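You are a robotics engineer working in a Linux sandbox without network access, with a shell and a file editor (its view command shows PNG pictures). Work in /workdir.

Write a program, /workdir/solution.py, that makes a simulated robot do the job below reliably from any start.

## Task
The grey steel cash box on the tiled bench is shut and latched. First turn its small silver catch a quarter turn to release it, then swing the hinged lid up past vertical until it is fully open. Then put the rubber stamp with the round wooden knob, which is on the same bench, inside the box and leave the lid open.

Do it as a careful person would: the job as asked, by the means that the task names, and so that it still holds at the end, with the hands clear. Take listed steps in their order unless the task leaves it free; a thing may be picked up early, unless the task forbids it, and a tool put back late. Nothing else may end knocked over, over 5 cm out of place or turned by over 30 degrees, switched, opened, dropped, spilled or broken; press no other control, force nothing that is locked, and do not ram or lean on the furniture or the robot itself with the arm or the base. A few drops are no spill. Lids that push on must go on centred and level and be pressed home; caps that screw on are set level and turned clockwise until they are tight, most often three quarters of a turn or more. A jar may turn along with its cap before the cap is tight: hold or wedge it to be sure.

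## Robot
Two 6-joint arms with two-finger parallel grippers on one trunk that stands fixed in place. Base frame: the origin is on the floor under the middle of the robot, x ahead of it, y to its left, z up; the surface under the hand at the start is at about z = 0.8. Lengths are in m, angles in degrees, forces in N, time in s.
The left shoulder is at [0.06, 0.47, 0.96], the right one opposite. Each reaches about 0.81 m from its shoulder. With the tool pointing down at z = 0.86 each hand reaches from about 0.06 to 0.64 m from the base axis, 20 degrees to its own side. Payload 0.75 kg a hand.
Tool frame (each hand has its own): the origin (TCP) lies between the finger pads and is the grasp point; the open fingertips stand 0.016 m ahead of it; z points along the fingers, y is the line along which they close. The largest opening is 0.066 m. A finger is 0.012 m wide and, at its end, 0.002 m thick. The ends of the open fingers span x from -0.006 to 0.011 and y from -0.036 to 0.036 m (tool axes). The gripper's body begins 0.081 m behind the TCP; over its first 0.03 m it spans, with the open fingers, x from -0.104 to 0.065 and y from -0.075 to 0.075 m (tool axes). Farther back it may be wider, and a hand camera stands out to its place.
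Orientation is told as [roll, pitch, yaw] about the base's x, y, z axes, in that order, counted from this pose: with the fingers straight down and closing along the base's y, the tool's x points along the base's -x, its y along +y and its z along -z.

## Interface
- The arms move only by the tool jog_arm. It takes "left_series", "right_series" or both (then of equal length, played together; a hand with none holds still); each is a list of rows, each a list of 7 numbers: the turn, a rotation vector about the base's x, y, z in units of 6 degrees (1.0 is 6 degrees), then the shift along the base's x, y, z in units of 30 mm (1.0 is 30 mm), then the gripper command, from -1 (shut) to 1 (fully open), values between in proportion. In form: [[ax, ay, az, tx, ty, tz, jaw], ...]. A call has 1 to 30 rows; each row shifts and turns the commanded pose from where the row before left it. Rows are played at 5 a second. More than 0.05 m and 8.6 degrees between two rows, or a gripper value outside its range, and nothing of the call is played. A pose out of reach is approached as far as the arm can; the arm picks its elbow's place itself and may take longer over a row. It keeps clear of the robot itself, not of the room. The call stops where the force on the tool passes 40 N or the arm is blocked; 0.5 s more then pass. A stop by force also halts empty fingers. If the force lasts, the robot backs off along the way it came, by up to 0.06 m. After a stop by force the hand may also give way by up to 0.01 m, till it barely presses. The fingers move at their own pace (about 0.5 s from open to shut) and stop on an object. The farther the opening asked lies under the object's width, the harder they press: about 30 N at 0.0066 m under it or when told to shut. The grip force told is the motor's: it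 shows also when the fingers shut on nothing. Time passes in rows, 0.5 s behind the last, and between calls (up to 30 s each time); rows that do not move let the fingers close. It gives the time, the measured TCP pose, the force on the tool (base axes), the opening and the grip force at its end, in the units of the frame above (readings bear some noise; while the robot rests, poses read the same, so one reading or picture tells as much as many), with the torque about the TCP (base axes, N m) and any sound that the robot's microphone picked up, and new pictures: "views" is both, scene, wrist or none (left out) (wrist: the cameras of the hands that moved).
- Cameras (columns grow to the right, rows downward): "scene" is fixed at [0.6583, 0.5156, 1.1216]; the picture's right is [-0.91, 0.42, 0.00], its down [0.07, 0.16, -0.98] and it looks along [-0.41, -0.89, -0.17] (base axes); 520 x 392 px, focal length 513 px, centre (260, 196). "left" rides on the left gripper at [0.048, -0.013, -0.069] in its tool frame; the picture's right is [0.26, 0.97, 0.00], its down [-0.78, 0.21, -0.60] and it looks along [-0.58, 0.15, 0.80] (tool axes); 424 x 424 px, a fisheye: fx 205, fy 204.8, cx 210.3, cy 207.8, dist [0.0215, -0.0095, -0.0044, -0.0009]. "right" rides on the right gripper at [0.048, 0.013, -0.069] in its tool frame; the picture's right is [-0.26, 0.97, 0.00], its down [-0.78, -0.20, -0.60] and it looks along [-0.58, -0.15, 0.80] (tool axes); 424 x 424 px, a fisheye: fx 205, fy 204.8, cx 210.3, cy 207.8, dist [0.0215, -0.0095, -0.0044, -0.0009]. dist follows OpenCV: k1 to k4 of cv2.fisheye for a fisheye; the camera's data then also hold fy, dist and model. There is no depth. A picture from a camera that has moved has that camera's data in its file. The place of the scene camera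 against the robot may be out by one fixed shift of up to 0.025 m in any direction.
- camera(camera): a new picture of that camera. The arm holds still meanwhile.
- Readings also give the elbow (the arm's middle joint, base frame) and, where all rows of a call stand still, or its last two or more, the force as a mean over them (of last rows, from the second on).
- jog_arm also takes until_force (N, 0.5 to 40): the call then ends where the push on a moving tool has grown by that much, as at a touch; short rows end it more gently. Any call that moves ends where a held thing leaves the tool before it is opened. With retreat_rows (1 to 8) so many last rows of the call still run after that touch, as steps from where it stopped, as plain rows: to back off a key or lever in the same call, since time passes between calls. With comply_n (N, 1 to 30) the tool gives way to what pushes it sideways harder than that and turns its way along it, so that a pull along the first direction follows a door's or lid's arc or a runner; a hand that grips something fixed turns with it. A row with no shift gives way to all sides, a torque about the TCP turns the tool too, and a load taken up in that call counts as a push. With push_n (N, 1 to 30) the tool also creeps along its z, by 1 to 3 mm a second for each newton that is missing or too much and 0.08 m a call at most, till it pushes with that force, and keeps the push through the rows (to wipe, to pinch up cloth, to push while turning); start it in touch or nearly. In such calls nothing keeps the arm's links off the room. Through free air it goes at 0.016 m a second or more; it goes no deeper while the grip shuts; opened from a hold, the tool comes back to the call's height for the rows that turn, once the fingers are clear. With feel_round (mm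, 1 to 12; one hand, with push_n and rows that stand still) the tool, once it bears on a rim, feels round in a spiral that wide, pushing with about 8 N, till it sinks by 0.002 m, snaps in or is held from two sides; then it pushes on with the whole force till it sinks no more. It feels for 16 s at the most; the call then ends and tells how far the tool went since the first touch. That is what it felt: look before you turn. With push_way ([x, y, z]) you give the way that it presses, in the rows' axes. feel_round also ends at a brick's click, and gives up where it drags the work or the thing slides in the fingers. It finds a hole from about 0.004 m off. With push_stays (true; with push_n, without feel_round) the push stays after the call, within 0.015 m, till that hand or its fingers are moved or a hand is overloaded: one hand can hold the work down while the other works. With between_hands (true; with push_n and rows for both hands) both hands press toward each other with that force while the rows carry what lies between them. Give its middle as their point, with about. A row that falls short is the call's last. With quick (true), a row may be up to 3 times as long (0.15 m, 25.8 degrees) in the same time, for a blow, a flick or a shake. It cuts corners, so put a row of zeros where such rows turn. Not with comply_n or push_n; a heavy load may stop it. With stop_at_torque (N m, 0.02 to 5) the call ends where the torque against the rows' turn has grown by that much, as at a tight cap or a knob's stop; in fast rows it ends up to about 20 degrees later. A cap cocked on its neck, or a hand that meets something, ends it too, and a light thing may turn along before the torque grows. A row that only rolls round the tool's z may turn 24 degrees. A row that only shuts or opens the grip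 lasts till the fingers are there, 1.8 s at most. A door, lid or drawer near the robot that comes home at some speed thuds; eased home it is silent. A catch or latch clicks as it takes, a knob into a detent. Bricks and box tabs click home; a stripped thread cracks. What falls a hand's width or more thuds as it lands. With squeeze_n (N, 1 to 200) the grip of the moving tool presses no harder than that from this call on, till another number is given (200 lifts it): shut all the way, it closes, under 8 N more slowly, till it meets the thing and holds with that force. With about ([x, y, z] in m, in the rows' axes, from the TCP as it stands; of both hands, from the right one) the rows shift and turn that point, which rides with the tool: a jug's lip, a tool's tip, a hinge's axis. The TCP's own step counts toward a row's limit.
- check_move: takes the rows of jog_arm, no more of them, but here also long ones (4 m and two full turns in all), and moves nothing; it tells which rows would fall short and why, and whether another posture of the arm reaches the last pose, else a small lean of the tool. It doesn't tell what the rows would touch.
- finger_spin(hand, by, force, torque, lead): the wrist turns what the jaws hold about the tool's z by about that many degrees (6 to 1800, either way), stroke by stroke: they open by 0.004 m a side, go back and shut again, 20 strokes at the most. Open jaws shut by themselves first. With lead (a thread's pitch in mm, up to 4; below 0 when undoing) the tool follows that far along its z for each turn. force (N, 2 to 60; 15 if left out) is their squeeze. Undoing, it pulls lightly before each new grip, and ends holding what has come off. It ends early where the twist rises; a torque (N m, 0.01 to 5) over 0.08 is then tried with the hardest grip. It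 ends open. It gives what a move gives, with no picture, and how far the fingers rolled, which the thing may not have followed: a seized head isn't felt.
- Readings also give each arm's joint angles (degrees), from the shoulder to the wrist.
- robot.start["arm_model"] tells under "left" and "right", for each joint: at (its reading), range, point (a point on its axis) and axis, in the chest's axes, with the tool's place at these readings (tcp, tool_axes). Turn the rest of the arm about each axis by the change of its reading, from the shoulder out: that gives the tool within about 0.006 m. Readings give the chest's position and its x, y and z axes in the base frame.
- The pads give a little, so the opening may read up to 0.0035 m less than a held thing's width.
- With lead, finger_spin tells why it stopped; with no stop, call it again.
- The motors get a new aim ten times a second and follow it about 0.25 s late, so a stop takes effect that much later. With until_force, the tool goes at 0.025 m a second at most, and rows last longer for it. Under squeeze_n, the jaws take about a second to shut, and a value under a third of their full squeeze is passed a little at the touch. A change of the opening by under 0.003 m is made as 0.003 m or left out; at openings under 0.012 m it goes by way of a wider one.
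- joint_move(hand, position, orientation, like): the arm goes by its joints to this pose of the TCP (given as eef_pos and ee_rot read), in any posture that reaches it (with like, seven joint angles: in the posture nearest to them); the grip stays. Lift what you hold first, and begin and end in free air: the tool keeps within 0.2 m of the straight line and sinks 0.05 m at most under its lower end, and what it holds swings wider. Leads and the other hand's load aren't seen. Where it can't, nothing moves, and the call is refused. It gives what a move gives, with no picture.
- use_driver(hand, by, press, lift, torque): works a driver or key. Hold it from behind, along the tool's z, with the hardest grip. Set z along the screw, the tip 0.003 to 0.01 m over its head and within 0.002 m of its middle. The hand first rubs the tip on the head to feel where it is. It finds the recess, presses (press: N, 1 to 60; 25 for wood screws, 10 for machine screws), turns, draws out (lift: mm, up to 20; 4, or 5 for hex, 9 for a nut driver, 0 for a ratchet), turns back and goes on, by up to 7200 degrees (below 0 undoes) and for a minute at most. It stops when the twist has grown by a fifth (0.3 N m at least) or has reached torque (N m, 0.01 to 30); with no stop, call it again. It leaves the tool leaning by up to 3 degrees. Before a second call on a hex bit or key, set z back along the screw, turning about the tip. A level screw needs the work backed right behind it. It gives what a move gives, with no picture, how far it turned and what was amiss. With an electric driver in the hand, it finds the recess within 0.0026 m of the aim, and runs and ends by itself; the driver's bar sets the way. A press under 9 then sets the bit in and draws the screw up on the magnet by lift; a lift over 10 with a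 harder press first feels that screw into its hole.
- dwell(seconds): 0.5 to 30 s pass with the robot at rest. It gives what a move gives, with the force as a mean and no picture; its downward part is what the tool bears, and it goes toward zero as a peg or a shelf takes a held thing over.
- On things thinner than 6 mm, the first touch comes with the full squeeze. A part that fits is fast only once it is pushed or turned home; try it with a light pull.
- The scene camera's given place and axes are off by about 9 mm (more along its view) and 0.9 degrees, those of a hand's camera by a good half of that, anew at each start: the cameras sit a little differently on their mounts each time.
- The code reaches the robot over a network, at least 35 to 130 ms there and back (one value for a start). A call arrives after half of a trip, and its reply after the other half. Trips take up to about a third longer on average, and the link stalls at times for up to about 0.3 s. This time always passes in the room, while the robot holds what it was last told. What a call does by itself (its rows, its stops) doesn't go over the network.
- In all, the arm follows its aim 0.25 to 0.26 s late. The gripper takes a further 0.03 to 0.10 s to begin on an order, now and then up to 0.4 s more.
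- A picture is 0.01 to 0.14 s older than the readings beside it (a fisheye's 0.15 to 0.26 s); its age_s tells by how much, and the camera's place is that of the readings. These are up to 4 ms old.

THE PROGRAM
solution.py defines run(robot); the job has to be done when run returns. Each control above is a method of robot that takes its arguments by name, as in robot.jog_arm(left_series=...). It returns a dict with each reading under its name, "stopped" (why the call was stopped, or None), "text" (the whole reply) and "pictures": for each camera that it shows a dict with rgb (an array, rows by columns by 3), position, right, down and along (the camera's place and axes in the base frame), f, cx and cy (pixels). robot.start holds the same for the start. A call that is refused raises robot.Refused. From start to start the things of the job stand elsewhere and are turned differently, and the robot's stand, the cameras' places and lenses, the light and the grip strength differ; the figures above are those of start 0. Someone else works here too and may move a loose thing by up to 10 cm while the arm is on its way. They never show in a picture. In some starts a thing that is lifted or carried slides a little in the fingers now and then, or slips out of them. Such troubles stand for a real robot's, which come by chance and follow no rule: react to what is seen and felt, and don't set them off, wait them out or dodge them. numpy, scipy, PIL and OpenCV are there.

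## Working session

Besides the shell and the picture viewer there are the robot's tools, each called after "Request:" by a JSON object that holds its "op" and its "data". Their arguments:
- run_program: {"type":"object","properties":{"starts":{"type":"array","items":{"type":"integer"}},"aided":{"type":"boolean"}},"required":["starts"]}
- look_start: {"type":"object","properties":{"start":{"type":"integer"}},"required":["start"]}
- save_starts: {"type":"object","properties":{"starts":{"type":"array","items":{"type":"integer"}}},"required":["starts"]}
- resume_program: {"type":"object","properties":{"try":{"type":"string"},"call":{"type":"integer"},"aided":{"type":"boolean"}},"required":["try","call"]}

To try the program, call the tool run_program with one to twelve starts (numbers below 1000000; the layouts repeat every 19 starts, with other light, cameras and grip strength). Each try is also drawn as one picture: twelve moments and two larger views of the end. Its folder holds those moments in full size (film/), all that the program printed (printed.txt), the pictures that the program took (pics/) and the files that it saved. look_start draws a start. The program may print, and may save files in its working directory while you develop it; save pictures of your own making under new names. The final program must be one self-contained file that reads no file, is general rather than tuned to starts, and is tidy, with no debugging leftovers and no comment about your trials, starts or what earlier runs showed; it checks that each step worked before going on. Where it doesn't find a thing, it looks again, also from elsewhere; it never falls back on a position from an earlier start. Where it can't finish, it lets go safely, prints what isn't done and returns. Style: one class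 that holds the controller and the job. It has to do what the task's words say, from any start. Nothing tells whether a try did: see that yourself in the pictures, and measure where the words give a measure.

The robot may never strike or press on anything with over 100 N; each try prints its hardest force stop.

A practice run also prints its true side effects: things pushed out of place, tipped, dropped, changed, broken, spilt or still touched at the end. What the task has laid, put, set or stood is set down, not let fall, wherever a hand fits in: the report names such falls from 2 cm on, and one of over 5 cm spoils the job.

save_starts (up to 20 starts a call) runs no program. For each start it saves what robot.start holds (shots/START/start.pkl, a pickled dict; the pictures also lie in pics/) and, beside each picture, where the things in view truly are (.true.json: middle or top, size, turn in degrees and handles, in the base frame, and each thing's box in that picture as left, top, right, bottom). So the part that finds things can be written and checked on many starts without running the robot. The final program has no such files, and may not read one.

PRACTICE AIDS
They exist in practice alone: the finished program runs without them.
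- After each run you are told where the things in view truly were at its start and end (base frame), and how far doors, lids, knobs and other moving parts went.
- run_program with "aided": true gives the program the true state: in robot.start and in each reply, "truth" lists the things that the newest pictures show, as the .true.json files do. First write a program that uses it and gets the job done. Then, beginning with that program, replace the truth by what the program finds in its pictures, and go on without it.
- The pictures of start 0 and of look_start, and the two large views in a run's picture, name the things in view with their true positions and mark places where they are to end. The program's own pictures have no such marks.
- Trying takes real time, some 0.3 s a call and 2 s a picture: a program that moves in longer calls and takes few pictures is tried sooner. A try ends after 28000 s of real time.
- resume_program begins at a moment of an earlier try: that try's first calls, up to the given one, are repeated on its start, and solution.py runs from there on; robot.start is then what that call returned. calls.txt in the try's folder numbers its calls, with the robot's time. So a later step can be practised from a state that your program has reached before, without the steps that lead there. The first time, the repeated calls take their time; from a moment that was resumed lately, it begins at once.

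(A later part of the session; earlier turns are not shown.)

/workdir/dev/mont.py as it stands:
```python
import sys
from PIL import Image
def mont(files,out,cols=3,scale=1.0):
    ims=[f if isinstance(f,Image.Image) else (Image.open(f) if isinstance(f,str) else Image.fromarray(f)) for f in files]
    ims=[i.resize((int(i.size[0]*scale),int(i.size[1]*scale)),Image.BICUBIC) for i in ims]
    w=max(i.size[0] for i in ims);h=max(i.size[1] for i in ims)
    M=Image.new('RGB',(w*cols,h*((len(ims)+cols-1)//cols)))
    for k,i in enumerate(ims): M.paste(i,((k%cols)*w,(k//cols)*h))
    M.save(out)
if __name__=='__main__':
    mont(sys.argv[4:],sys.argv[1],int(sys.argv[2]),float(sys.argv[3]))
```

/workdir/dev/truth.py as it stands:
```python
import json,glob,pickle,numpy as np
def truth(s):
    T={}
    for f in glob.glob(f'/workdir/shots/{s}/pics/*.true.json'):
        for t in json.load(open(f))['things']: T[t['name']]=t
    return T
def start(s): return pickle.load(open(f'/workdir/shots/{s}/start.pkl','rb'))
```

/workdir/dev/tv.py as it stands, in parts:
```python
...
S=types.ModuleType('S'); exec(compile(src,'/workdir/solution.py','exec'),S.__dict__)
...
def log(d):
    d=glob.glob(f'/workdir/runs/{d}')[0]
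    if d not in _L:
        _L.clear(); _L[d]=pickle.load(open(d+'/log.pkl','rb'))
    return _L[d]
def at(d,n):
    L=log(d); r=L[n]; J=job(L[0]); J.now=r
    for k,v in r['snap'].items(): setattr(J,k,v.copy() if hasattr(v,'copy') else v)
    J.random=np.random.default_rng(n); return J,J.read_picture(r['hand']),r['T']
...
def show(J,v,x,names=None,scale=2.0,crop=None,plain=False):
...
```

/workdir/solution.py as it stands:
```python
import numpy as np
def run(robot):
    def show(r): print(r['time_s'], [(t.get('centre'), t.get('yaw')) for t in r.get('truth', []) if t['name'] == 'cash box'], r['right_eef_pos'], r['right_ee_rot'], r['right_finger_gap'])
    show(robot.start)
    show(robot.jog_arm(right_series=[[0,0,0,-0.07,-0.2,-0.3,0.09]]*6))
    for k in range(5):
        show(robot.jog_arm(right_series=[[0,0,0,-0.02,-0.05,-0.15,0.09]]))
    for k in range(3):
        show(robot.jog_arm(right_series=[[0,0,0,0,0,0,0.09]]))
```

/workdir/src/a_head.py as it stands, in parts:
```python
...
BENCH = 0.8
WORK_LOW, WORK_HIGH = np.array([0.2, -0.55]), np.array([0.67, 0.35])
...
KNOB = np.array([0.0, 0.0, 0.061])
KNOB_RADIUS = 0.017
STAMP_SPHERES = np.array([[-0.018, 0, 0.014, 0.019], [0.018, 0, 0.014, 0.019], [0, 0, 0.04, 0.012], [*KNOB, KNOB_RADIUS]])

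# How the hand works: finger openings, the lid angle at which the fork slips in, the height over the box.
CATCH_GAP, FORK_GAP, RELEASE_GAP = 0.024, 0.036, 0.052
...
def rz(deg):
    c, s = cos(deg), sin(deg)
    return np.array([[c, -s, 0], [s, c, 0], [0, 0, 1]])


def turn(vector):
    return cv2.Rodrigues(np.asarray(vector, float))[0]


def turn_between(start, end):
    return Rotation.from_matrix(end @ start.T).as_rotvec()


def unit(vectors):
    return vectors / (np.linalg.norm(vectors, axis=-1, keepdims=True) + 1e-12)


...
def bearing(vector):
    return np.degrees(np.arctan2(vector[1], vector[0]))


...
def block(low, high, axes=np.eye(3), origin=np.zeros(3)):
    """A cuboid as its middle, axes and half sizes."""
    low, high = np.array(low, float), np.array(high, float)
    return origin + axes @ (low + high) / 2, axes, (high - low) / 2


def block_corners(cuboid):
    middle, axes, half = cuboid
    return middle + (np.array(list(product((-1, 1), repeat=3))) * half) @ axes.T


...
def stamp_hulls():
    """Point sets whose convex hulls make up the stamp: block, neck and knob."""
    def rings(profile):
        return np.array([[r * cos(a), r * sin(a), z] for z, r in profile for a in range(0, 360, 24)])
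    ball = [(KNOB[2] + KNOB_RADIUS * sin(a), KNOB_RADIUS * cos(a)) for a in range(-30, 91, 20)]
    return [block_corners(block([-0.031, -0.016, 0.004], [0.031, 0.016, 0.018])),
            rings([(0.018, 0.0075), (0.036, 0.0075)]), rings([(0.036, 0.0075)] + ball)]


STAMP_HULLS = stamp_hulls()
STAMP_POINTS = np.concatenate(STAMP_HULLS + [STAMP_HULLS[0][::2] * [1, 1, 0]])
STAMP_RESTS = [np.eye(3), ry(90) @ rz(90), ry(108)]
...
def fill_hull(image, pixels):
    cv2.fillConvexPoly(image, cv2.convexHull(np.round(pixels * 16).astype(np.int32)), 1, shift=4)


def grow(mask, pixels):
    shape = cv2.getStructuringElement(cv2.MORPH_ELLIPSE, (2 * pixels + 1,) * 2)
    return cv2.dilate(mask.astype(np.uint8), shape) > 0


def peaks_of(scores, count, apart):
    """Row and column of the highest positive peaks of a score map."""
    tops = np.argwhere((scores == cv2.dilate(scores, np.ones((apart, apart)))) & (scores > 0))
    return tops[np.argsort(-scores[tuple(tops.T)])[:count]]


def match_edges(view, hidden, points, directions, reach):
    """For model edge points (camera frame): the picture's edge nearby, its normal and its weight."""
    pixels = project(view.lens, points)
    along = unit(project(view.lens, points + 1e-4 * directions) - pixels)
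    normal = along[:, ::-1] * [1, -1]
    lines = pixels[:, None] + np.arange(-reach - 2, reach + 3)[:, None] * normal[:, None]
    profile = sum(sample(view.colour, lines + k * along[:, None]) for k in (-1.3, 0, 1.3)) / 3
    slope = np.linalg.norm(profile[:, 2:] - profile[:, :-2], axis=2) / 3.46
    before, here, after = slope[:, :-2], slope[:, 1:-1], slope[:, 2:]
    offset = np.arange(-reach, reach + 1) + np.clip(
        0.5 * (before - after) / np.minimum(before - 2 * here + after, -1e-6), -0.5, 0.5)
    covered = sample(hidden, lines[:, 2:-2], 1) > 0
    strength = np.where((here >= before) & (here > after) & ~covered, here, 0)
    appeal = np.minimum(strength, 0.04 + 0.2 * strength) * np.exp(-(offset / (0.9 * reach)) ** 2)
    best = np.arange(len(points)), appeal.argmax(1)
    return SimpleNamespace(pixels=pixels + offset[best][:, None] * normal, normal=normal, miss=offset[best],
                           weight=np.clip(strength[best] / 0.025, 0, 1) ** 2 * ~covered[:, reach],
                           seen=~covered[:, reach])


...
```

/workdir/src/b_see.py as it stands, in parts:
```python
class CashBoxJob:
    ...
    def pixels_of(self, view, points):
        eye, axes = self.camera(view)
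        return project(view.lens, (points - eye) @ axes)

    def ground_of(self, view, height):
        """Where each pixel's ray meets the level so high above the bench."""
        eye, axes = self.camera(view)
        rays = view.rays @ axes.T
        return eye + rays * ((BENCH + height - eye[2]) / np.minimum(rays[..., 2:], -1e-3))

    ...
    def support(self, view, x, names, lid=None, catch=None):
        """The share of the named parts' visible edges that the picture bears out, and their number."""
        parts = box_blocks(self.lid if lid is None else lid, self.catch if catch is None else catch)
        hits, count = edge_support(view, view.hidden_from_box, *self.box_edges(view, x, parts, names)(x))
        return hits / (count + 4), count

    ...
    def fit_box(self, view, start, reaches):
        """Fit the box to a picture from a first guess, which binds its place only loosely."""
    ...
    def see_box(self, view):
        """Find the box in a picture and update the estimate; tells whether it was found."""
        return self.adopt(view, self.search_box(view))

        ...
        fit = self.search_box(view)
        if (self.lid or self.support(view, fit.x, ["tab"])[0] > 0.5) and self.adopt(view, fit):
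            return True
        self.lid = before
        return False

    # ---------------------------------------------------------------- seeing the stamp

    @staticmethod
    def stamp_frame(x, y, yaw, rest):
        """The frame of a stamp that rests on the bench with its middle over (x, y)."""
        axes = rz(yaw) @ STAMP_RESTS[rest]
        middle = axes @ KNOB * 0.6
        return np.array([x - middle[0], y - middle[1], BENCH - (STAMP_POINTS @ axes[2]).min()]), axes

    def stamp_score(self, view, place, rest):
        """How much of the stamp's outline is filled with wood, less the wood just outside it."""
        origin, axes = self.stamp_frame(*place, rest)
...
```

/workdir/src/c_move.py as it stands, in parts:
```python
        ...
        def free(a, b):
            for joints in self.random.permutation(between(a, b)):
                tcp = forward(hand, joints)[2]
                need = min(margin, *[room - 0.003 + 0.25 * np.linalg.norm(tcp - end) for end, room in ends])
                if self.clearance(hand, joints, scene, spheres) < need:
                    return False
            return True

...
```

View /workdir/pics/a.png

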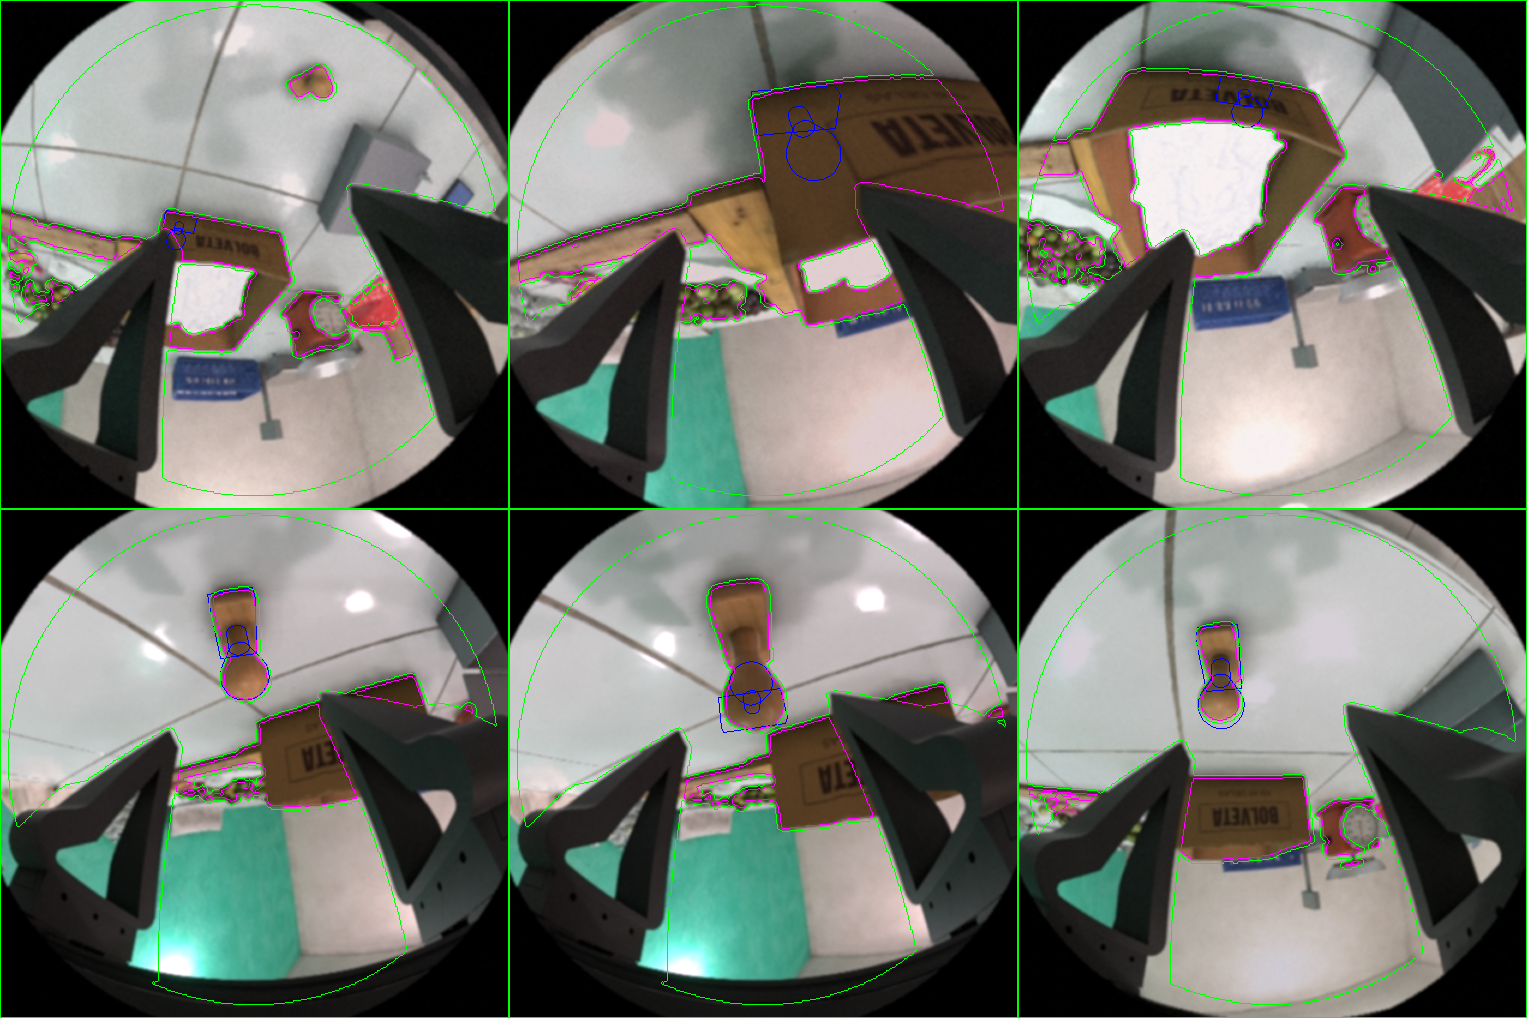

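```bash
cd /workdir && cp -r src /tmp/src_bak1 && python - <<'E'
s=open('src/b_see.py').read()
i=s.index("    @staticmethod\n    def stamp_frame")
s=s[:i]+'''    def mark_stamp_wood(self, view):
        """Mask the goods at the bench's far side, which are as brown as the stamp."""
        ahead = self.ground_of(view, 0)[..., 0]
        patches = cv2.connectedComponents(view.wood.astype(np.uint8))[1]
        endless = patches[view.wood & (grow(view.hidden, 2) | (ahead > WORK_HIGH[0] + 0.15))]
        goods = np.isin(patches, endless) & (ahead > WORK_HIGH[0] - 0.05)
        view.free = ~(view.hidden | grow(goods, 1))
        view.stamp_wood = view.wood & view.free

    def stamp_score(self, view, origin, axes):
        """How well the stamp's outline at this pose and the wood about it cover each other, from 0 to 1."""
        hulls = [self.pixels_of(view, origin + hull @ axes.T) for hull in STAMP_HULLS]
        every = np.concatenate(hulls)
        margin = 0.4 * np.ptp(every, axis=0).max()
        low, high = (every.min(0) - margin).clip(0).astype(int), (every.max(0) + margin).clip(0).astype(int)
        window = np.s_[low[1]:high[1], low[0]:high[0]]
        wood = view.stamp_wood[window]
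        if not wood.any():
            return 0
        outline = np.zeros(wood.shape, np.uint8)
        for hull in hulls:
            fill_hull(outline, hull - low)
        inside = outline > 0
        shown = max(np.count_nonzero(inside & view.free[window]), 0.7 * np.count_nonzero(inside), 40)
        return np.count_nonzero(wood & inside) / (shown + np.count_nonzero(wood & ~inside))

    def fit_stamp(self, view, origin, axes, spread):
        """The score and the pose of the best fit near a pose; spread is the likely shift and turn from it."""
        middle = origin + axes @ STAMP_MIDDLE
        steps = np.diag([1.0, 1, 0, 10, 10, 40])
        steps[2, :3] = 1.5 * unit(middle - self.camera(view)[0])

        def pose(x):
            turned = turn(x[3:]) @ axes
            return middle + x[:3] - turned @ STAMP_MIDDLE, turned

        def merit(x):
            return self.stamp_score(view, *pose(x)) - 0.02 * ((x / spread) ** 2).sum()

        best, size = np.zeros(6), 0.008
        score = merit(best)
        while size > 0.0004:
            before = score
            for step in np.concatenate([steps, -steps]):
                value = merit(best + size * step)
                if value > score:
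                    score, best = value, best + size * step
            if score < before + 0.001:
                size /= 2
        return score, *pose(best)

    def stamp_guesses(self, view):
        """Poses of a standing or lying stamp, with the way it rests, for the patches of wood on the bench."""
        eye, camera = self.camera(view)
        _, _, stats, centres = cv2.connectedComponentsWithStats(grow(view.stamp_wood, 1).astype(np.uint8))
        for area, (column, row) in zip(stats[1:, cv2.CC_STAT_AREA], centres[1:].astype(int)):
            ray = camera @ view.rays[row, column]
            for rest, resting in enumerate(STAMP_RESTS):
                height = ((STAMP_MIDDLE - STAMP_POINTS) @ resting[2]).max()
                distance = (BENCH + height - eye[2]) / min(ray[2], -1e-3)
                middle = eye + distance * ray
                on_bench = (middle[:2] > WORK_LOW - 0.03).all() and (middle[:2] < WORK_HIGH).all()
                if on_bench and 0.0007 < area * (distance / view.lens.focus[0]) ** 2 < 0.008:
                    turned = [rz(yaw) @ resting for yaw in range(0, 360, 20)]
                    poses = [(middle - axes @ STAMP_MIDDLE, axes) for axes in turned]
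                    yield rest, max(poses, key=lambda pose: self.stamp_score(view, *pose))

    def see_stamp(self, view):
        """Find the stamp on the bench or in the box, standing or lying; tells whether it was found."""
        self.mark_stamp_wood(view)
        found = []
        for rest, pose in self.stamp_guesses(view):
            score, origin, axes = self.fit_stamp(view, *pose, RESTING_SPREAD)
            found.append(SimpleNamespace(score=score - 0.05 * bool(rest), origin=origin, axes=axes, upright=rest == 0))
        best = max(found, key=lambda stamp: stamp.score, default=None)
        if best is None or best.score < 0.55:
            return False
        self.stamp = best
        return True
'''
open('src/b_see.py','w').write(s)
s=open('src/a_head.py').read()
s=s.replace("KNOB_RADIUS = 0.017\n","KNOB_RADIUS = 0.017\nSTAMP_MIDDLE = np.array([0.0, 0.0, 0.036])\nRESTING_SPREAD = np.array([0.1, 0.1, 0.005, 0.06, 0.06, 10])\n")
i=s.index("def peaks_of"); j=s.index("def match_edges")
s=s[:i]+s[j:]
open('src/a_head.py','w').write(s)
E
cat > dev/t10.py <<'E'
from tv import *
rows=[]
for d in sorted(sum([glob.glob(f'/workdir/runs/{a}*') for a in sys.argv[1:]],[])):
    d=d.split('/')[-1]; out=[]
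    try: L=log(d)
    except Exception: continue
    for n,r in enumerate(L):
        if n<3 or 'snap' not in r or r['snap']['held'] is not None: continue
        asked=any(a[0]=='stamp' for a in r.get('asked',[]))
        J,v,T=at(d,n); J.stamp=None; t=time.time(); ok=J.see_stamp(v); t=time.time()-t
        if 'rubber stamp' not in T: continue
        c=np.array(T['rubber stamp']['centre'])
        if ok:
            e=(J.stamp.origin+J.stamp.axes@[0,0,.039]-c)*1000; tilt=np.degrees(np.arccos(J.stamp.axes[2,2])); bad=np.linalg.norm(e)>45 or J.stamp.upright!=(T['rubber stamp']['tilt']<20)
            if asked or bad: out.append(f"{'*' if asked else ''}{n}:{J.stamp.score:.2f}{'BAD' if bad else ''}{'' if J.stamp.upright else 'L'}[{e[0]:.0f},{e[1]:.0f},{e[2]:.0f},t{tilt:.0f}]")
        elif asked: out.append(f'*{n}:MISS')
        rows.append(t)
    print(d,' '.join(out),flush=True)
print(np.mean(rows),np.max(rows))
E
python dev/t10.py 014 015
```

```text
014_start2 *3:0.75[-6,4,-2,t2] *17:0.83[6,-3,-6,t1] *18:0.82[4,-2,-5,t2] *19:0.84[5,-2,-4,t0] *22:0.78[1,-2,-4,t2]
014_start4 *3:0.70[-22,16,-0,t4] *17:0.75[2,-13,-5,t2] *18:0.75[2,13,-2,t4] *19:0.77[1,-10,-5,t1] *20:0.74[3,-8,-5,t1] *21:0.79[8,-12,-8,t1] *24:0.80[3,-5,-6,t1]
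014_start5 *3:0.80[4,-5,-2,t3] *17:0.87[9,-0,-2,t0] *18:0.87[10,-1,-2,t1] *19:0.88[7,1,-2,t1] *22:0.76[7,-3,-4,t3]
014_start7 *3:0.78[-18,17,-3,t3] *20:0.86[-1,-3,-5,t1] *21:0.86[-1,-1,-6,t2] *22:0.86[-0,-1,-4,t1] *23:0.89[-1,-2,-6,t1] *24:0.89[-1,-2,-5,t2] *27:0.87[-9,-1,-5,t1]
014_start8 *3:0.79[-5,-2,-2,t3] *16:0.84[2,1,-6,t2] *17:0.85[2,1,-4,t2] *18:0.85[2,1,-6,t2] *19:0.87[2,2,-5,t1] *22:0.86[-0,-1,-5,t2]
014_start9 *3:0.84[-16,28,-3,t1] 4:0.76BAD[-2,-47,-2,t2] 16:0.56BADL[5,-116,-18,t108] 17:0.63BADL[13,-142,-18,t106] 18:0.68BAD[0,-76,-4,t2] *24:0.90[-6,4,-4,t2] *25:0.87[-4,6,-5,t3] *26:0.87[-4,5,-4,t3] *27:0.88[-4,3,-4,t1] *28:0.82[-11,3,-4,t3] *29:0.86[-3,-6,-6,t1] *30:0.87[-2,-6,-6,t1] *31:0.88[-0,-6,-6,t1] *34:0.88[1,-11,-3,t1]
015_start10 *3:0.76[9,-17,-1,t1] 9:0.64BAD[3,-90,-5,t1] *17:MISS *18:MISS *19:MISS *20:MISS *21:MISS *22:MISS *23:MISS *24:MISS *25:MISS *26:MISS
015_start11 *3:0.79[6,-11,-3,t3] *18:0.85[1,-2,-5,t1] *19:0.85[0,-1,-5,t1] *20:0.89[3,-0,-5,t1] *21:0.89[2,-0,-5,t0] *23:0.79[2,4,-5,t2]
015_start12 *3:0.78[-7,-21,-1,t1] *17:0.81[-1,-11,-5,t2] *18:0.81[-1,-11,-6,t3] *19:0.83[1,-8,-7,t1] *22:0.81[10,-8,-6,t3]
015_start13 *3:0.75[1,-14,-2,t1] *19:0.86[1,-0,-3,t2] *20:0.88[3,0,-4,t0] *21:0.90[4,-0,-4,t1] *23:0.85[3,-10,-3,t3]
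015_start14 *3:0.75[8,2,-1,t2] 6:0.76BADL[5,-13,-18,t109] 9:0.67BADL[-13,-124,-26,t90] 10:0.67BADL[-6,-152,-16,t107] 16:0.66BADL[1,-42,-17,t108] *17:0.85[5,10,-5,t1] *18:0.85[6,10,-6,t0] *19:0.88[5,10,-5,t1] *22:0.86[2,-3,-3,t1]
015_start15 *3:0.80[9,-26,-2,t2] 11:0.56BADL[28,-174,-24,t88] *17:0.84[-8,-9,-6,t2] *18:0.79[-8,-8,-5,t0] *19:0.82[-7,-6,-6,t1] *20:0.82[-6,-6,-5,t0] *23:0.83[7,-2,-3,t3]
015_start16 *3:0.77[7,8,-3,t0] *19:0.86[-2,4,-3,t1] *20:0.86[-0,3,-3,t1] *21:0.87[-3,6,-4,t1] *23:0.79[3,2,-3,t1]
015_start17 *3:0.72[9,-8,-3,t2] *17:0.87[7,5,-3,t1] *18:0.87[8,4,-3,t1] *19:0.87[6,4,-3,t1] *20:0.82[7,1,-4,t3] *21:0.88[9,2,-4,t1] *22:0.86[8,2,-3,t1] *23:0.87[7,2,-3,t1] *24:0.78[5,-3,-3,t1] *25:0.86[8,4,-4,t2] *26:0.87[9,4,-4,t0] *27:0.88[6,5,-3,t1] *28:0.81[7,-2,-4,t3] *29:0.87[8,5,-3,t1] *30:0.86[8,5,-3,t2] *31:0.88[6,5,-3,t1] *32:0.82[7,3,-5,t3] *33:0.88[10,1,-4,t1] *34:0.87[9,2,-3,t1] *35:0.87[8,1,-4,t1] *36:0.81[8,-1,-3,t3] *37:0.88[9,2,-3,t0] *38:0.87[10,0,-4,t1] *39:0.80[6,-1,-3,t2]
015_start18 *3:0.77[-11,24,-3,t4] *19:0.86[-3,3,-6,t2] *20:0.85[-1,4,-4,t1] *21:0.88[-1,2,-4,t1] *22:0.80[-4,5,-1,t2] *23:0.86[4,-5,-5,t2] *24:0.87[3,-5,-4,t3] *25:0.89[3,-4,-5,t1] *28:0.87[1,13,-6,t0]
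0.04430144423738532 0.1712207794189453
```

```bash
cd /workdir && cat > dev/vs.py <<'E'
from tv import *
ims=[]; sc=float(sys.argv[1])
for a in sys.argv[2:]:
    d,n=a.split(':'); J,v,T=at(d,int(n)); ok=J.see_stamp(v); print(a,ok,J.stamp and (J.stamp.origin.round(3),J.stamp.upright),T['rubber stamp']['centre'])
    im=cv2.resize((np.clip(v.colour*250,0,255)).astype(np.uint8),None,fx=sc,fy=sc,interpolation=cv2.INTER_CUBIC)
    c=np.array([212,212.])*sc
    if J.stamp is not None:
        for hl in S.STAMP_HULLS: cv2.polylines(im,[cv2.convexHull(((J.pixels_of(v,J.stamp.origin+hl@J.stamp.axes.T)+.5)*sc).astype(np.int32))],True,(0,0,255),1)
        c=(J.pixels_of(v,J.stamp.origin+J.stamp.axes@S.STAMP_MIDDLE)+.5)*sc
    m=cv2.resize(v.stamp_wood.astype(np.uint8),im.shape[1::-1],interpolation=cv2.INTER_NEAREST); cv2.drawContours(im,cv2.findContours(m,cv2.RETR_LIST,cv2.CHAIN_APPROX_NONE)[0],-1,(255,0,255),1)
    ims.append(cv2.getRectSubPix(im,(min(500,int(424*sc)),)*2,tuple(map(float,c if sc>1.2 else np.array([212,212.])*sc))))
mont(ims,'/workdir/pics/a.png',3,1)
E
python dev/vs.py 3.4 014_start4:21 014_start5:19 015_start12:19 015_start14:19 015_start15:20 014_start8:19
```

```text
014_start4:21 True (array([ 0.413, -0.267,  0.792]), True) [0.405, -0.255, 0.839]
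014_start5:19 True (array([ 0.421, -0.28 ,  0.798]), True) [0.414, -0.281, 0.839]
015_start12:19 True (array([ 0.41 , -0.327,  0.793]), True) [0.408, -0.318, 0.839]
015_start14:19 True (array([ 0.369, -0.116,  0.795]), True) [0.364, -0.126, 0.839]
015_start15:20 True (array([ 0.324, -0.241,  0.795]), True) [0.33, -0.235, 0.839]
014_start8:19 True (array([ 0.447, -0.372,  0.795]), True) [0.445, -0.375, 0.839]
```

View /workdir/pics/a.png

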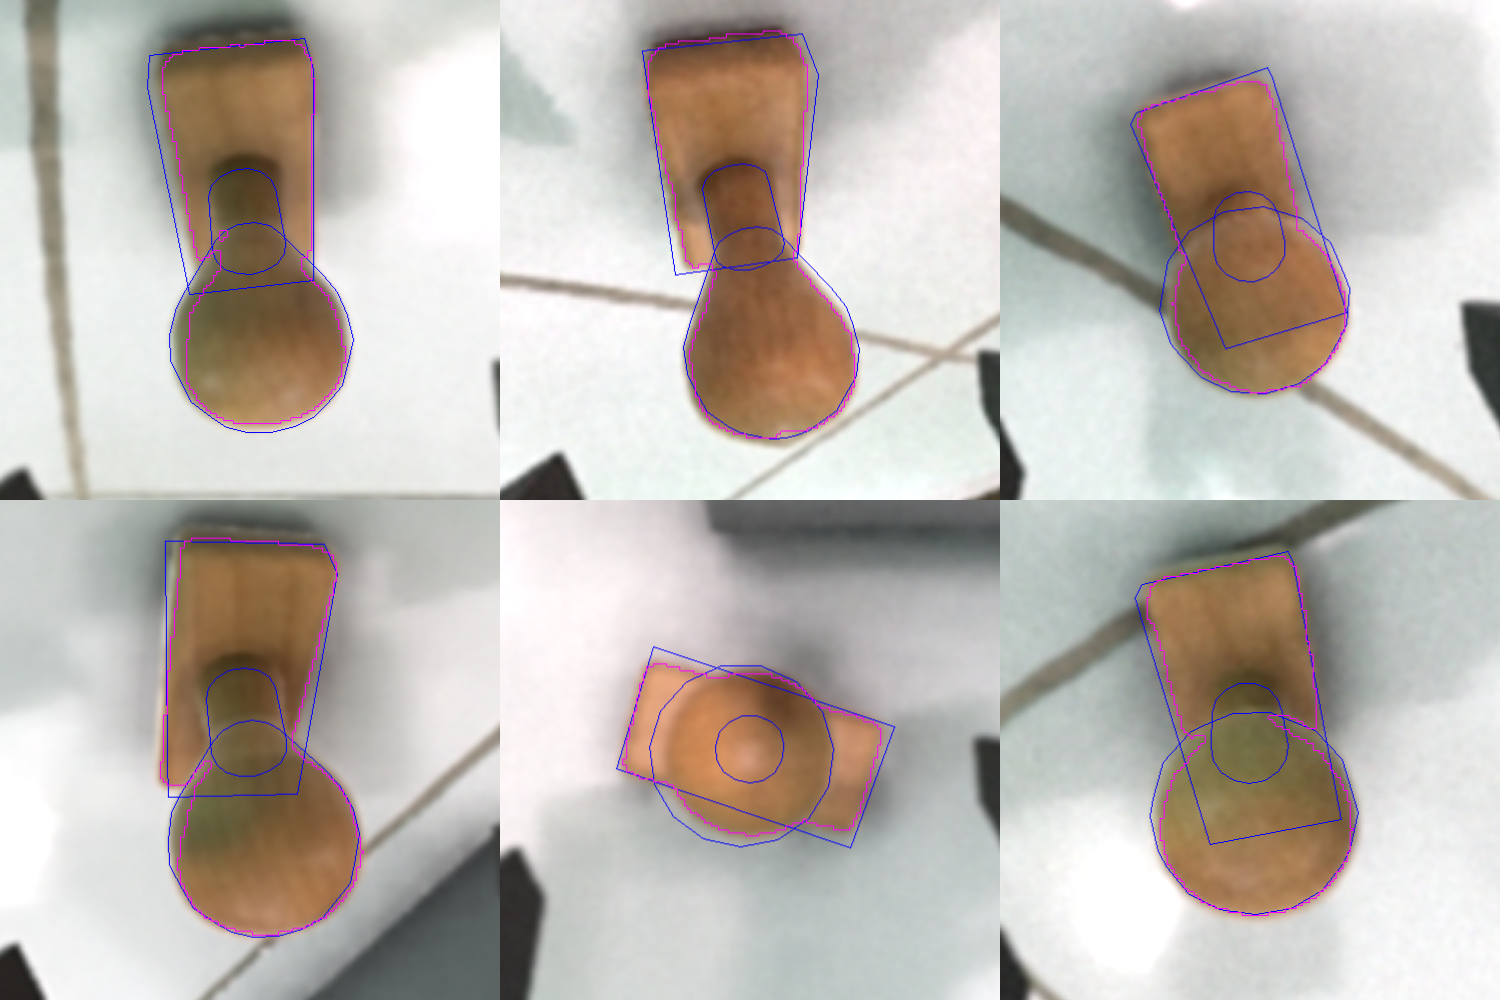

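```bash
cd /workdir && cat > dev/t11.py <<'E'
from tv import *
V=[]
for d in sorted(sum([glob.glob(f'/workdir/runs/{a}*') for a in ('014','015')],[])):
    d=d.split('/')[-1]; L=log(d); k=0
    for n,r in enumerate(L):
        if n<4 or 'snap' not in r or r['snap']['held'] is not None or not any(a[0]=='stamp' for a in r.get('asked',[])): continue
        J,v,T=at(d,n); J.stamp=None
        if J.see_stamp(v) and np.linalg.norm(J.camera(v)[0]-J.stamp.origin)<0.24 and k<3:
            k+=1; v.colour=v.ground=None; v.rays=None; J.now=None; J.robot=None; s=J.stamp; o=s.origin.copy(); o[2]=.8; V.append((J,v,o,S.rz(S.bearing(s.axes[:,0]))))
print(len(V))
def hulls(p):
    a,b,top,r,z,neck,zn,z0=p
    def rings(profile): return np.array([[r*S.cos(a),r*S.sin(a),z] for z,r in profile for a in range(0,360,24)])
    ball=[(z+r*S.sin(a),r*S.cos(a)) for a in range(-30,91,20)]
    return [S.block_corners(S.block([-a,-b,z0],[a,b,top])),rings([(top,neck),(zn,neck)]),rings([(zn,neck)]+ball)]
def ev(p,show=False):
    S.STAMP_HULLS=hulls(p); R=[J.fit_stamp(v,o,a,S.RESTING_SPREAD) for J,v,o,a in V]
    if show: print(np.round([r[1][2]*1000-800 for r in R]))
    return np.mean([r[0] for r in R])
p=np.array([.0295,.0145,.018,.0158,.061,.007,.036,.004]); best=ev(p,True); print(best)
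for size in (1,1,.5):
    for i,s in enumerate([.001,.0007,.002,.0005,.0015,.001,.003,.0015]):
        for sg in (1,-1):
            q=p.copy(); q[i]+=sg*s*size; e=ev(q)
            if e>best: best,p=e,q; break
    print(best,(p*1000).round(1),flush=True)
ev(p,True)
E
timeout 550 python dev/t11.py
```

```text
42
[-4. -4. -3. -5. -5. -6. -0. -0.  0. -2. -3. -3. -3. -3. -4. -1. -3. -2.
 -3. -3. -2. -4. -3. -5. -1. -1. -3. -3. -3. -1. -4. -1. -4. -1. -2. -1.
 -1. -1. -1. -3. -3. -3.]
0.9220473676528936
0.9463080495360965 [29.5 13.8 16.  15.3 59.5  6.  36.   4. ]
0.9521829143129752 [29.5 13.8 14.  14.8 61.   6.  36.   4. ]
0.9526703073901169 [29.5 13.8 14.  14.8 60.2  6.  36.   4. ]
[-1. -1.  1. -4. -5. -4.  3.  4.  4.  0.  0.  0. -1.  0.  1.  1.  0.  1.
  1.  0.  2. -3. -1. -1.  1.  1.  3. -1. -1.  2. -1. -2.  0.  1.  2.  1.
  3.  3.  3. -1.  0.  1.]
```

```bash
cd /workdir && python - <<'E'
s=open('src/a_head.py').read()
s=s.replace("KNOB_RADIUS = 0.017\n","KNOB_RADIUS = 0.015\n")
s=s.replace("STAMP_SPHERES = np.array([[-0.018, 0, 0.014, 0.019], [0.018, 0, 0.014, 0.019], [0, 0, 0.04, 0.012], [*KNOB, KNOB_RADIUS]])",
"STAMP_SPHERES = np.array([[-0.018, 0, 0.014, 0.019], [0.018, 0, 0.014, 0.019], [0, 0, 0.04, 0.012], [*KNOB, 0.017]])\nHELD_SPREAD = np.array([0.005] * 3 + [0.2] * 3)")
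s=s.replace("block([-0.031, -0.016, 0.004], [0.031, 0.016, 0.018])","block([-0.0295, -0.014, 0.004], [0.0295, 0.014, 0.015])")
s=s.replace("rings([(0.018, 0.0075), (0.036, 0.0075)]), rings([(0.036, 0.0075)] + ball)","rings([(0.015, 0.006), (0.036, 0.006)]), rings([(0.036, 0.006)] + ball)")
open('src/a_head.py','w').write(s)
s=open('src/b_see.py').read()
s+='''
    def see_held_stamp(self, view):
        """Measure how the stamp sits in the fingers, where it may have slid."""
        tcp, axes = self.pose(view.hand)
        view.free, view.stamp_wood = ~view.hidden, view.wood
        score, origin, turned = self.fit_stamp(view, tcp + axes @ self.held[0], axes @ self.held[1], HELD_SPREAD)
        self.last_score = score
        if score > 0.7:
            self.held = (origin - tcp) @ axes, axes.T @ turned
'''
open('src/b_see.py','w').write(s)
E
cat > dev/t12.py <<'E'
from tv import *
ims=[]; sc=1.5
for d in sorted(sum([glob.glob(f'/workdir/runs/{a}*') for a in sys.argv[1:]],[])):
    d=d.split('/')[-1]; L=log(d); k=0
    for n,r in enumerate(L):
        if 'snap' not in r or r['snap']['held'] is None: continue
        J,v,T=at(d,n); J.see_box(v); h0=J.held; J.see_held_stamp(v); tcp,ax=J.pose(v.hand); o,A=tcp+ax@J.held[0],ax@J.held[1]
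        print(d,n,round(J.last_score,2),'knob in tool',((J.held[0]+J.held[1]@S.KNOB)*1000).round(1),'turn',np.degrees(S.turn_between(h0[1],J.held[1])).round(1),'tilt est/true',np.degrees(np.arccos(A[2,2])).round(1),T['rubber stamp']['tilt'],'z err',round((o+A@[0,0,.039])[2]*1000-T['rubber stamp']['centre'][2]*1000,1),'was',round((tcp+ax@h0[0]+ax@h0[1]@[0,0,.039])[2]*1000-T['rubber stamp']['centre'][2]*1000,1))
        if k==0:
            k=1; im=cv2.resize((np.clip(v.colour*230,0,255)).astype(np.uint8),None,fx=sc,fy=sc,interpolation=cv2.INTER_CUBIC)
            for hl in S.STAMP_HULLS: cv2.polylines(im,[cv2.convexHull(((J.pixels_of(v,o+hl@A.T)+.5)*sc).astype(np.int32))],True,(0,0,255),1)
            m=cv2.resize(v.stamp_wood.astype(np.uint8),im.shape[1::-1],interpolation=cv2.INTER_NEAREST); cv2.drawContours(im,cv2.findContours(m,cv2.RETR_LIST,cv2.CHAIN_APPROX_NONE)[0],-1,(255,0,255),1)
            ims.append(im[100:480,130:510])
mont(ims[:12],'/workdir/pics/a.png',4,1)
E
python dev/t12.py 014 015
```

```text
014_start2 20 0.94 knob in tool [6.1 0.4 0.5] turn [ 2.7 -3.2  5.1] tilt est/true 3.0 5 z err 2.0 was 3.9
014_start2 21 0.94 knob in tool [5.  0.7 1.1] turn [ 3.1 -1.9  4.8] tilt est/true 1.4 5 z err 2.4 was 4.3
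014_start4 22 0.92 knob in tool [ 2.5 -0.6  2.2] turn [-1.2 -0.3  0.7] tilt est/true 1.9 2 z err 4.2 was 6.0
014_start4 23 0.88 knob in tool [ 1.9 -0.2  2.5] turn [-0.2  0.1  1.4] tilt est/true 0.8 2 z err 5.2 was 7.0
014_start5 20 0.9 knob in tool [ 2.8  1.1 -3.2] turn [-0.5 -1.   0.4] tilt est/true 0.3 2 z err -0.2 was -1.7
014_start5 21 0.9 knob in tool [ 3.   0.8 -3.3] turn [-1.  -1.5  0.9] tilt est/true 1.8 3 z err 1.2 was -0.2
014_start7 25 0.91 knob in tool [0.9 0.6 0.5] turn [-2.1 -0.3 -2. ] tilt est/true 1.6 2 z err 3.4 was 3.4
014_start7 26 0.92 knob in tool [1.  0.7 0.5] turn [-1.8 -0.4 -2. ] tilt est/true 1.3 3 z err 2.9 was 2.9
014_start8 20 0.94 knob in tool [ 2.5  1.  -0.6] turn [-1.   0.4  1.3] tilt est/true 2.6 2 z err 2.7 was 2.0
014_start8 21 0.94 knob in tool [ 2.4  1.  -0.6] turn [-0.9  0.4  1.3] tilt est/true 1.0 2 z err 3.3 was 2.7
014_start9 32 0.96 knob in tool [ 2.3 -0.9 -0.3] turn [1.4 1.3 4.4] tilt est/true 2.1 1 z err 3.6 was 2.5
014_start9 33 0.95 knob in tool [ 2.  -1.   1.1] turn [1.1 2.  4.5] tilt est/true 2.3 1 z err 2.7 was 2.7
015_start11 22 0.95 knob in tool [ 2.3 -0.3  1.2] turn [-2.3  1.2 -1.6] tilt est/true 3.7 1 z err 1.9 was 0.7
015_start12 20 0.9 knob in tool [ 3.7 -0.4  0.7] turn [-1.  -0.9  2.6] tilt est/true 5.0 5 z err -1.3 was 0.5
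015_start12 21 0.9 knob in tool [ 3.1 -0.5  1.6] turn [-0.9 -0.   2.5] tilt est/true 0.8 1 z err -1.1 was 1.5
015_start13 22 0.95 knob in tool [1.8 1.1 1.7] turn [0.7 3.2 1. ] tilt est/true 4.0 1 z err 1.0 was 1.0
015_start14 20 0.89 knob in tool [ 3.2  0.7 -3.9] turn [2.7 1.2 2.4] tilt est/true 3.8 1 z err 3.7 was 2.2
015_start14 21 0.88 knob in tool [ 1.7 -0.4 -2.4] turn [0.8 3.8 2.2] tilt est/true 3.4 3 z err 3.5 was 2.5
015_start15 21 0.97 knob in tool [0.4 0.3 0.5] turn [ 3.2  4.1 -1.4] tilt est/true 4.4 3 z err 6.3 was 5.6
015_start15 22 0.96 knob in tool [-0.1 -0.5  0.4] turn [ 2.5  4.3 -2.7] tilt est/true 4.4 3 z err 6.4 was 5.7
015_start16 22 0.87 knob in tool [ 0.1  0.7 -0.6] turn [ 0.3 -1.2  4.7] tilt est/true 1.2 0 z err 1.4 was 0.8
015_start18 26 0.96 knob in tool [ 0.4  1.  -0.4] turn [0.8 1.5 4.5] tilt est/true 4.1 2 z err 2.5 was 2.5
015_start18 27 0.95 knob in tool [ 0.4  1.1 -0.3] turn [0.9 1.3 4.5] tilt est/true 1.2 3 z err 3.0 was 3.0
```

View /workdir/pics/a.png

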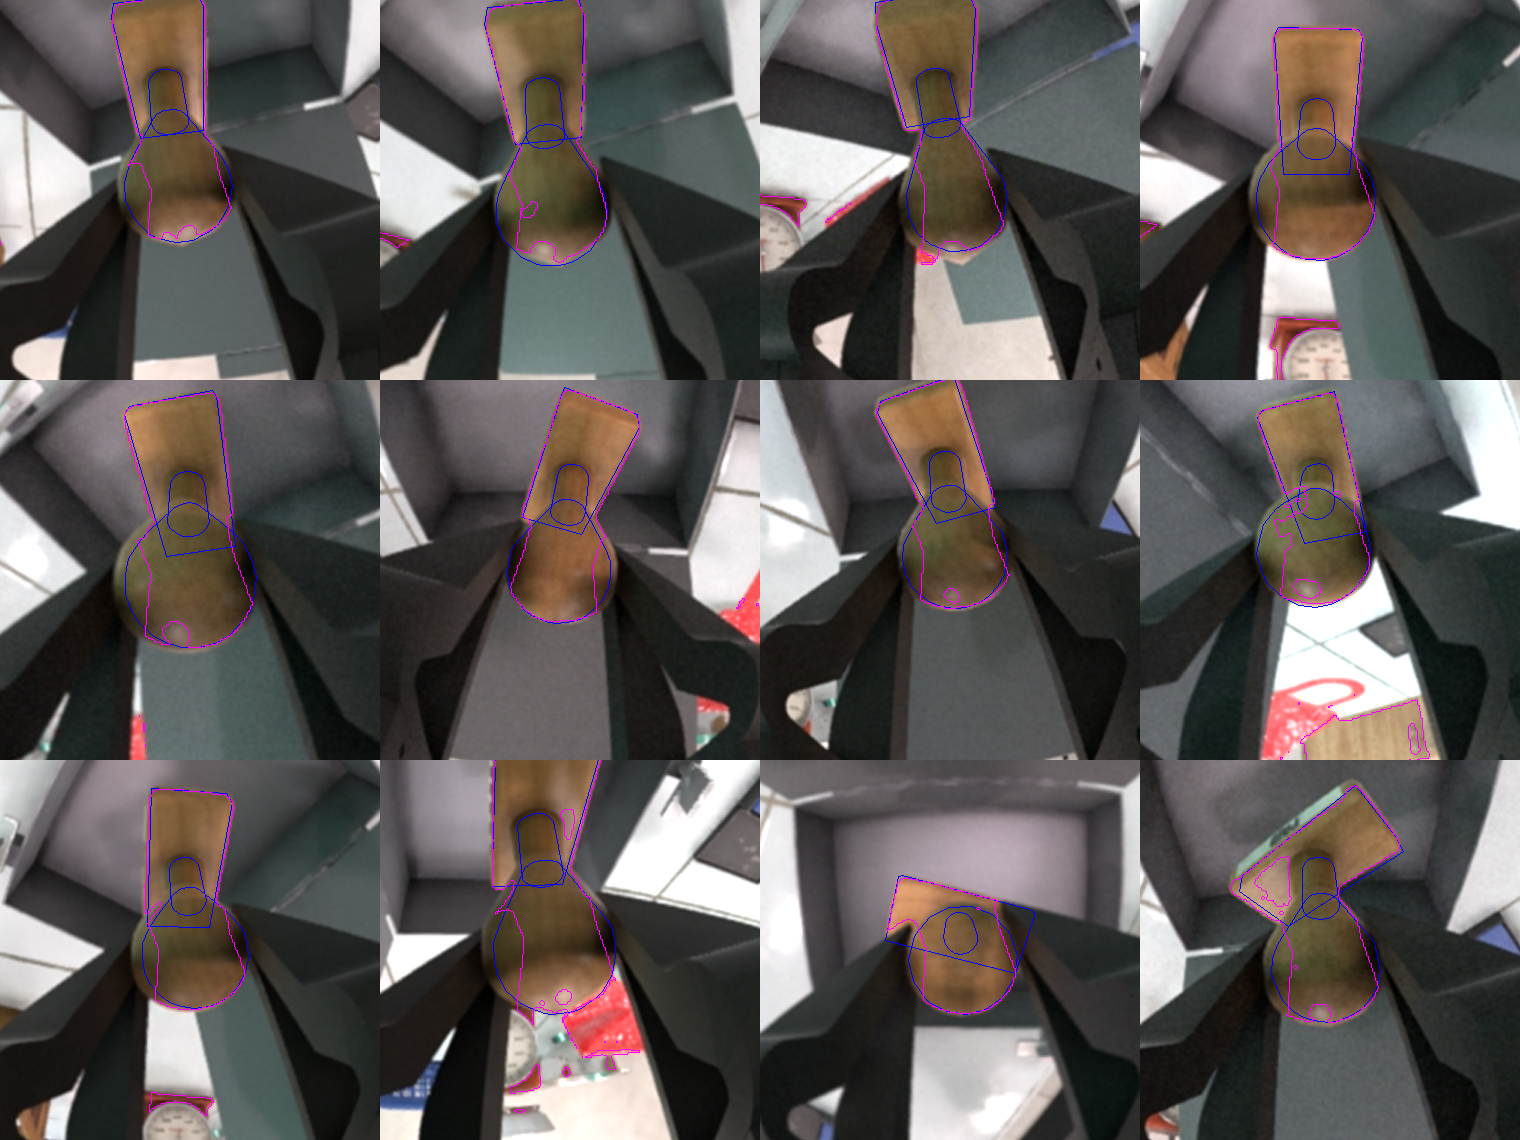

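```bash
cd /workdir && cat > dev/t13.py <<'E'
from tv import *
ims=[]
for d in sorted(sum([glob.glob(f'/workdir/runs/{a}*') for a in sys.argv[1:]],[])):
    d=d.split('/')[-1]; L=log(d); prev=None
    for n,r in enumerate(L):
        if 'snap' not in r: continue
        first=not r.get('asked') and n>3 and r['snap']['lid']==0 and L[n-1].get('asked')
        if not first: continue
        J,v,T=at(d,n); x=J.state[np.r_[0:3,S.SLOT[v.hand]]]; out=[]
        for lid in (0,5,7,9,11,13):
            J.lid=lid; f=J.fit_box(v,x,(6,4)); out.append((round(f.share,2),round(J.support(v,f.x,['body'])[0],2),f))
        b=max(range(1,6),key=lambda i:out[i][0]); J.lid=(0,5,7,9,11,13)[b]
        print(d,n,'true',T['cash box lid']['now'],'tilt',T['cash box']['tilt'],J.lid,[(float(o[0]),float(o[1])) for o in out])
        ims.append(show(J,v,out[b][2].x,scale=0.9))
mont(ims[:12],'/workdir/pics/a.png',4,1)
E
python dev/t13.py 013_start5 014 015
```

```text
013_start5 20 true 0.2 tilt 1 7 [(0.7, 0.73), (0.28, 0.35), (0.39, 0.72), (0.37, 0.71), (0.37, 0.71), (0.2, 0.19)]
013_start5 28 true 0.2 tilt 1 5 [(0.33, 0.33), (0.22, 0.09), (0.21, 0.08), (0.16, 0.12), (0.08, 0.1), (0.16, 0.16)]
013_start5 37 true 0.2 tilt 1 7 [(0.43, 0.44), (0.2, 0.07), (0.23, 0.1), (0.16, 0.11), (0.15, 0.16), (0.16, 0.11)]
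013_start5 45 true 0.2 tilt 6 5 [(0.24, 0.2), (0.47, 0.25), (0.33, 0.23), (0.26, 0.13), (0.18, 0.28), (0.14, 0.21)]
014_start2 12 true 8.6 tilt 0 9 [(0.48, 0.53), (0.21, 0.53), (0.46, 0.44), (0.74, 0.5), (0.4, 0.54), (0.44, 0.64)]
014_start4 12 true 9.9 tilt 0 9 [(0.56, 0.62), (0.28, 0.5), (0.48, 0.46), (0.68, 0.36), (0.59, 0.58), (0.3, 0.6)]
014_start5 12 true 8.3 tilt 0 9 [(0.48, 0.52), (0.36, 0.74), (0.63, 0.73), (0.79, 0.71), (0.37, 0.63), (0.29, 0.62)]
014_start7 15 true 11.6 tilt 0 11 [(0.53, 0.57), (0.27, 0.59), (0.29, 0.56), (0.46, 0.47), (0.75, 0.51), (0.38, 0.43)]
014_start8 11 true 11.1 tilt 0 11 [(0.49, 0.52), (0.32, 0.61), (0.31, 0.54), (0.56, 0.55), (0.73, 0.46), (0.4, 0.52)]
014_start9 19 true 10.1 tilt 0 11 [(0.5, 0.54), (0.38, 0.66), (0.38, 0.73), (0.55, 0.68), (0.56, 0.71), (0.44, 0.72)]
015_start10 12 true 8.6 tilt 0 9 [(0.43, 0.46), (0.4, 0.71), (0.69, 0.71), (0.78, 0.62), (0.34, 0.6), (0.37, 0.59)]
015_start11 13 true 9.8 tilt 0 9 [(0.47, 0.55), (0.32, 0.64), (0.32, 0.69), (0.52, 0.74), (0.52, 0.71), (0.4, 0.65)]
015_start12 12 true 4.8 tilt 0 5 [(0.41, 0.43), (0.71, 0.61), (0.33, 0.51), (0.37, 0.38), (0.31, 0.41), (0.28, 0.4)]
015_start13 14 true 11.4 tilt 0 11 [(0.47, 0.51), (0.35, 0.69), (0.38, 0.69), (0.55, 0.64), (0.8, 0.61), (0.39, 0.62)]
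015_start14 12 true 11.6 tilt 0 11 [(0.51, 0.58), (0.3, 0.69), (0.33, 0.66), (0.29, 0.58), (0.68, 0.46), (0.52, 0.62)]
015_start15 12 true 11.1 tilt 0 11 [(0.49, 0.54), (0.34, 0.67), (0.45, 0.64), (0.59, 0.67), (0.83, 0.7), (0.41, 0.62)]
015_start16 14 true 10.5 tilt 0 11 [(0.4, 0.43), (0.24, 0.55), (0.27, 0.56), (0.52, 0.56), (0.9, 0.73), (0.37, 0.6)]
015_start17 12 true 9.9 tilt 0 9 [(0.41, 0.44), (0.25, 0.56), (0.34, 0.71), (0.51, 0.63), (0.5, 0.69), (0.31, 0.58)]
015_start18 14 true 9.6 tilt 0 11 [(0.44, 0.49), (0.34, 0.63), (0.38, 0.71), (0.49, 0.75), (0.62, 0.75), (0.4, 0.72)]
```

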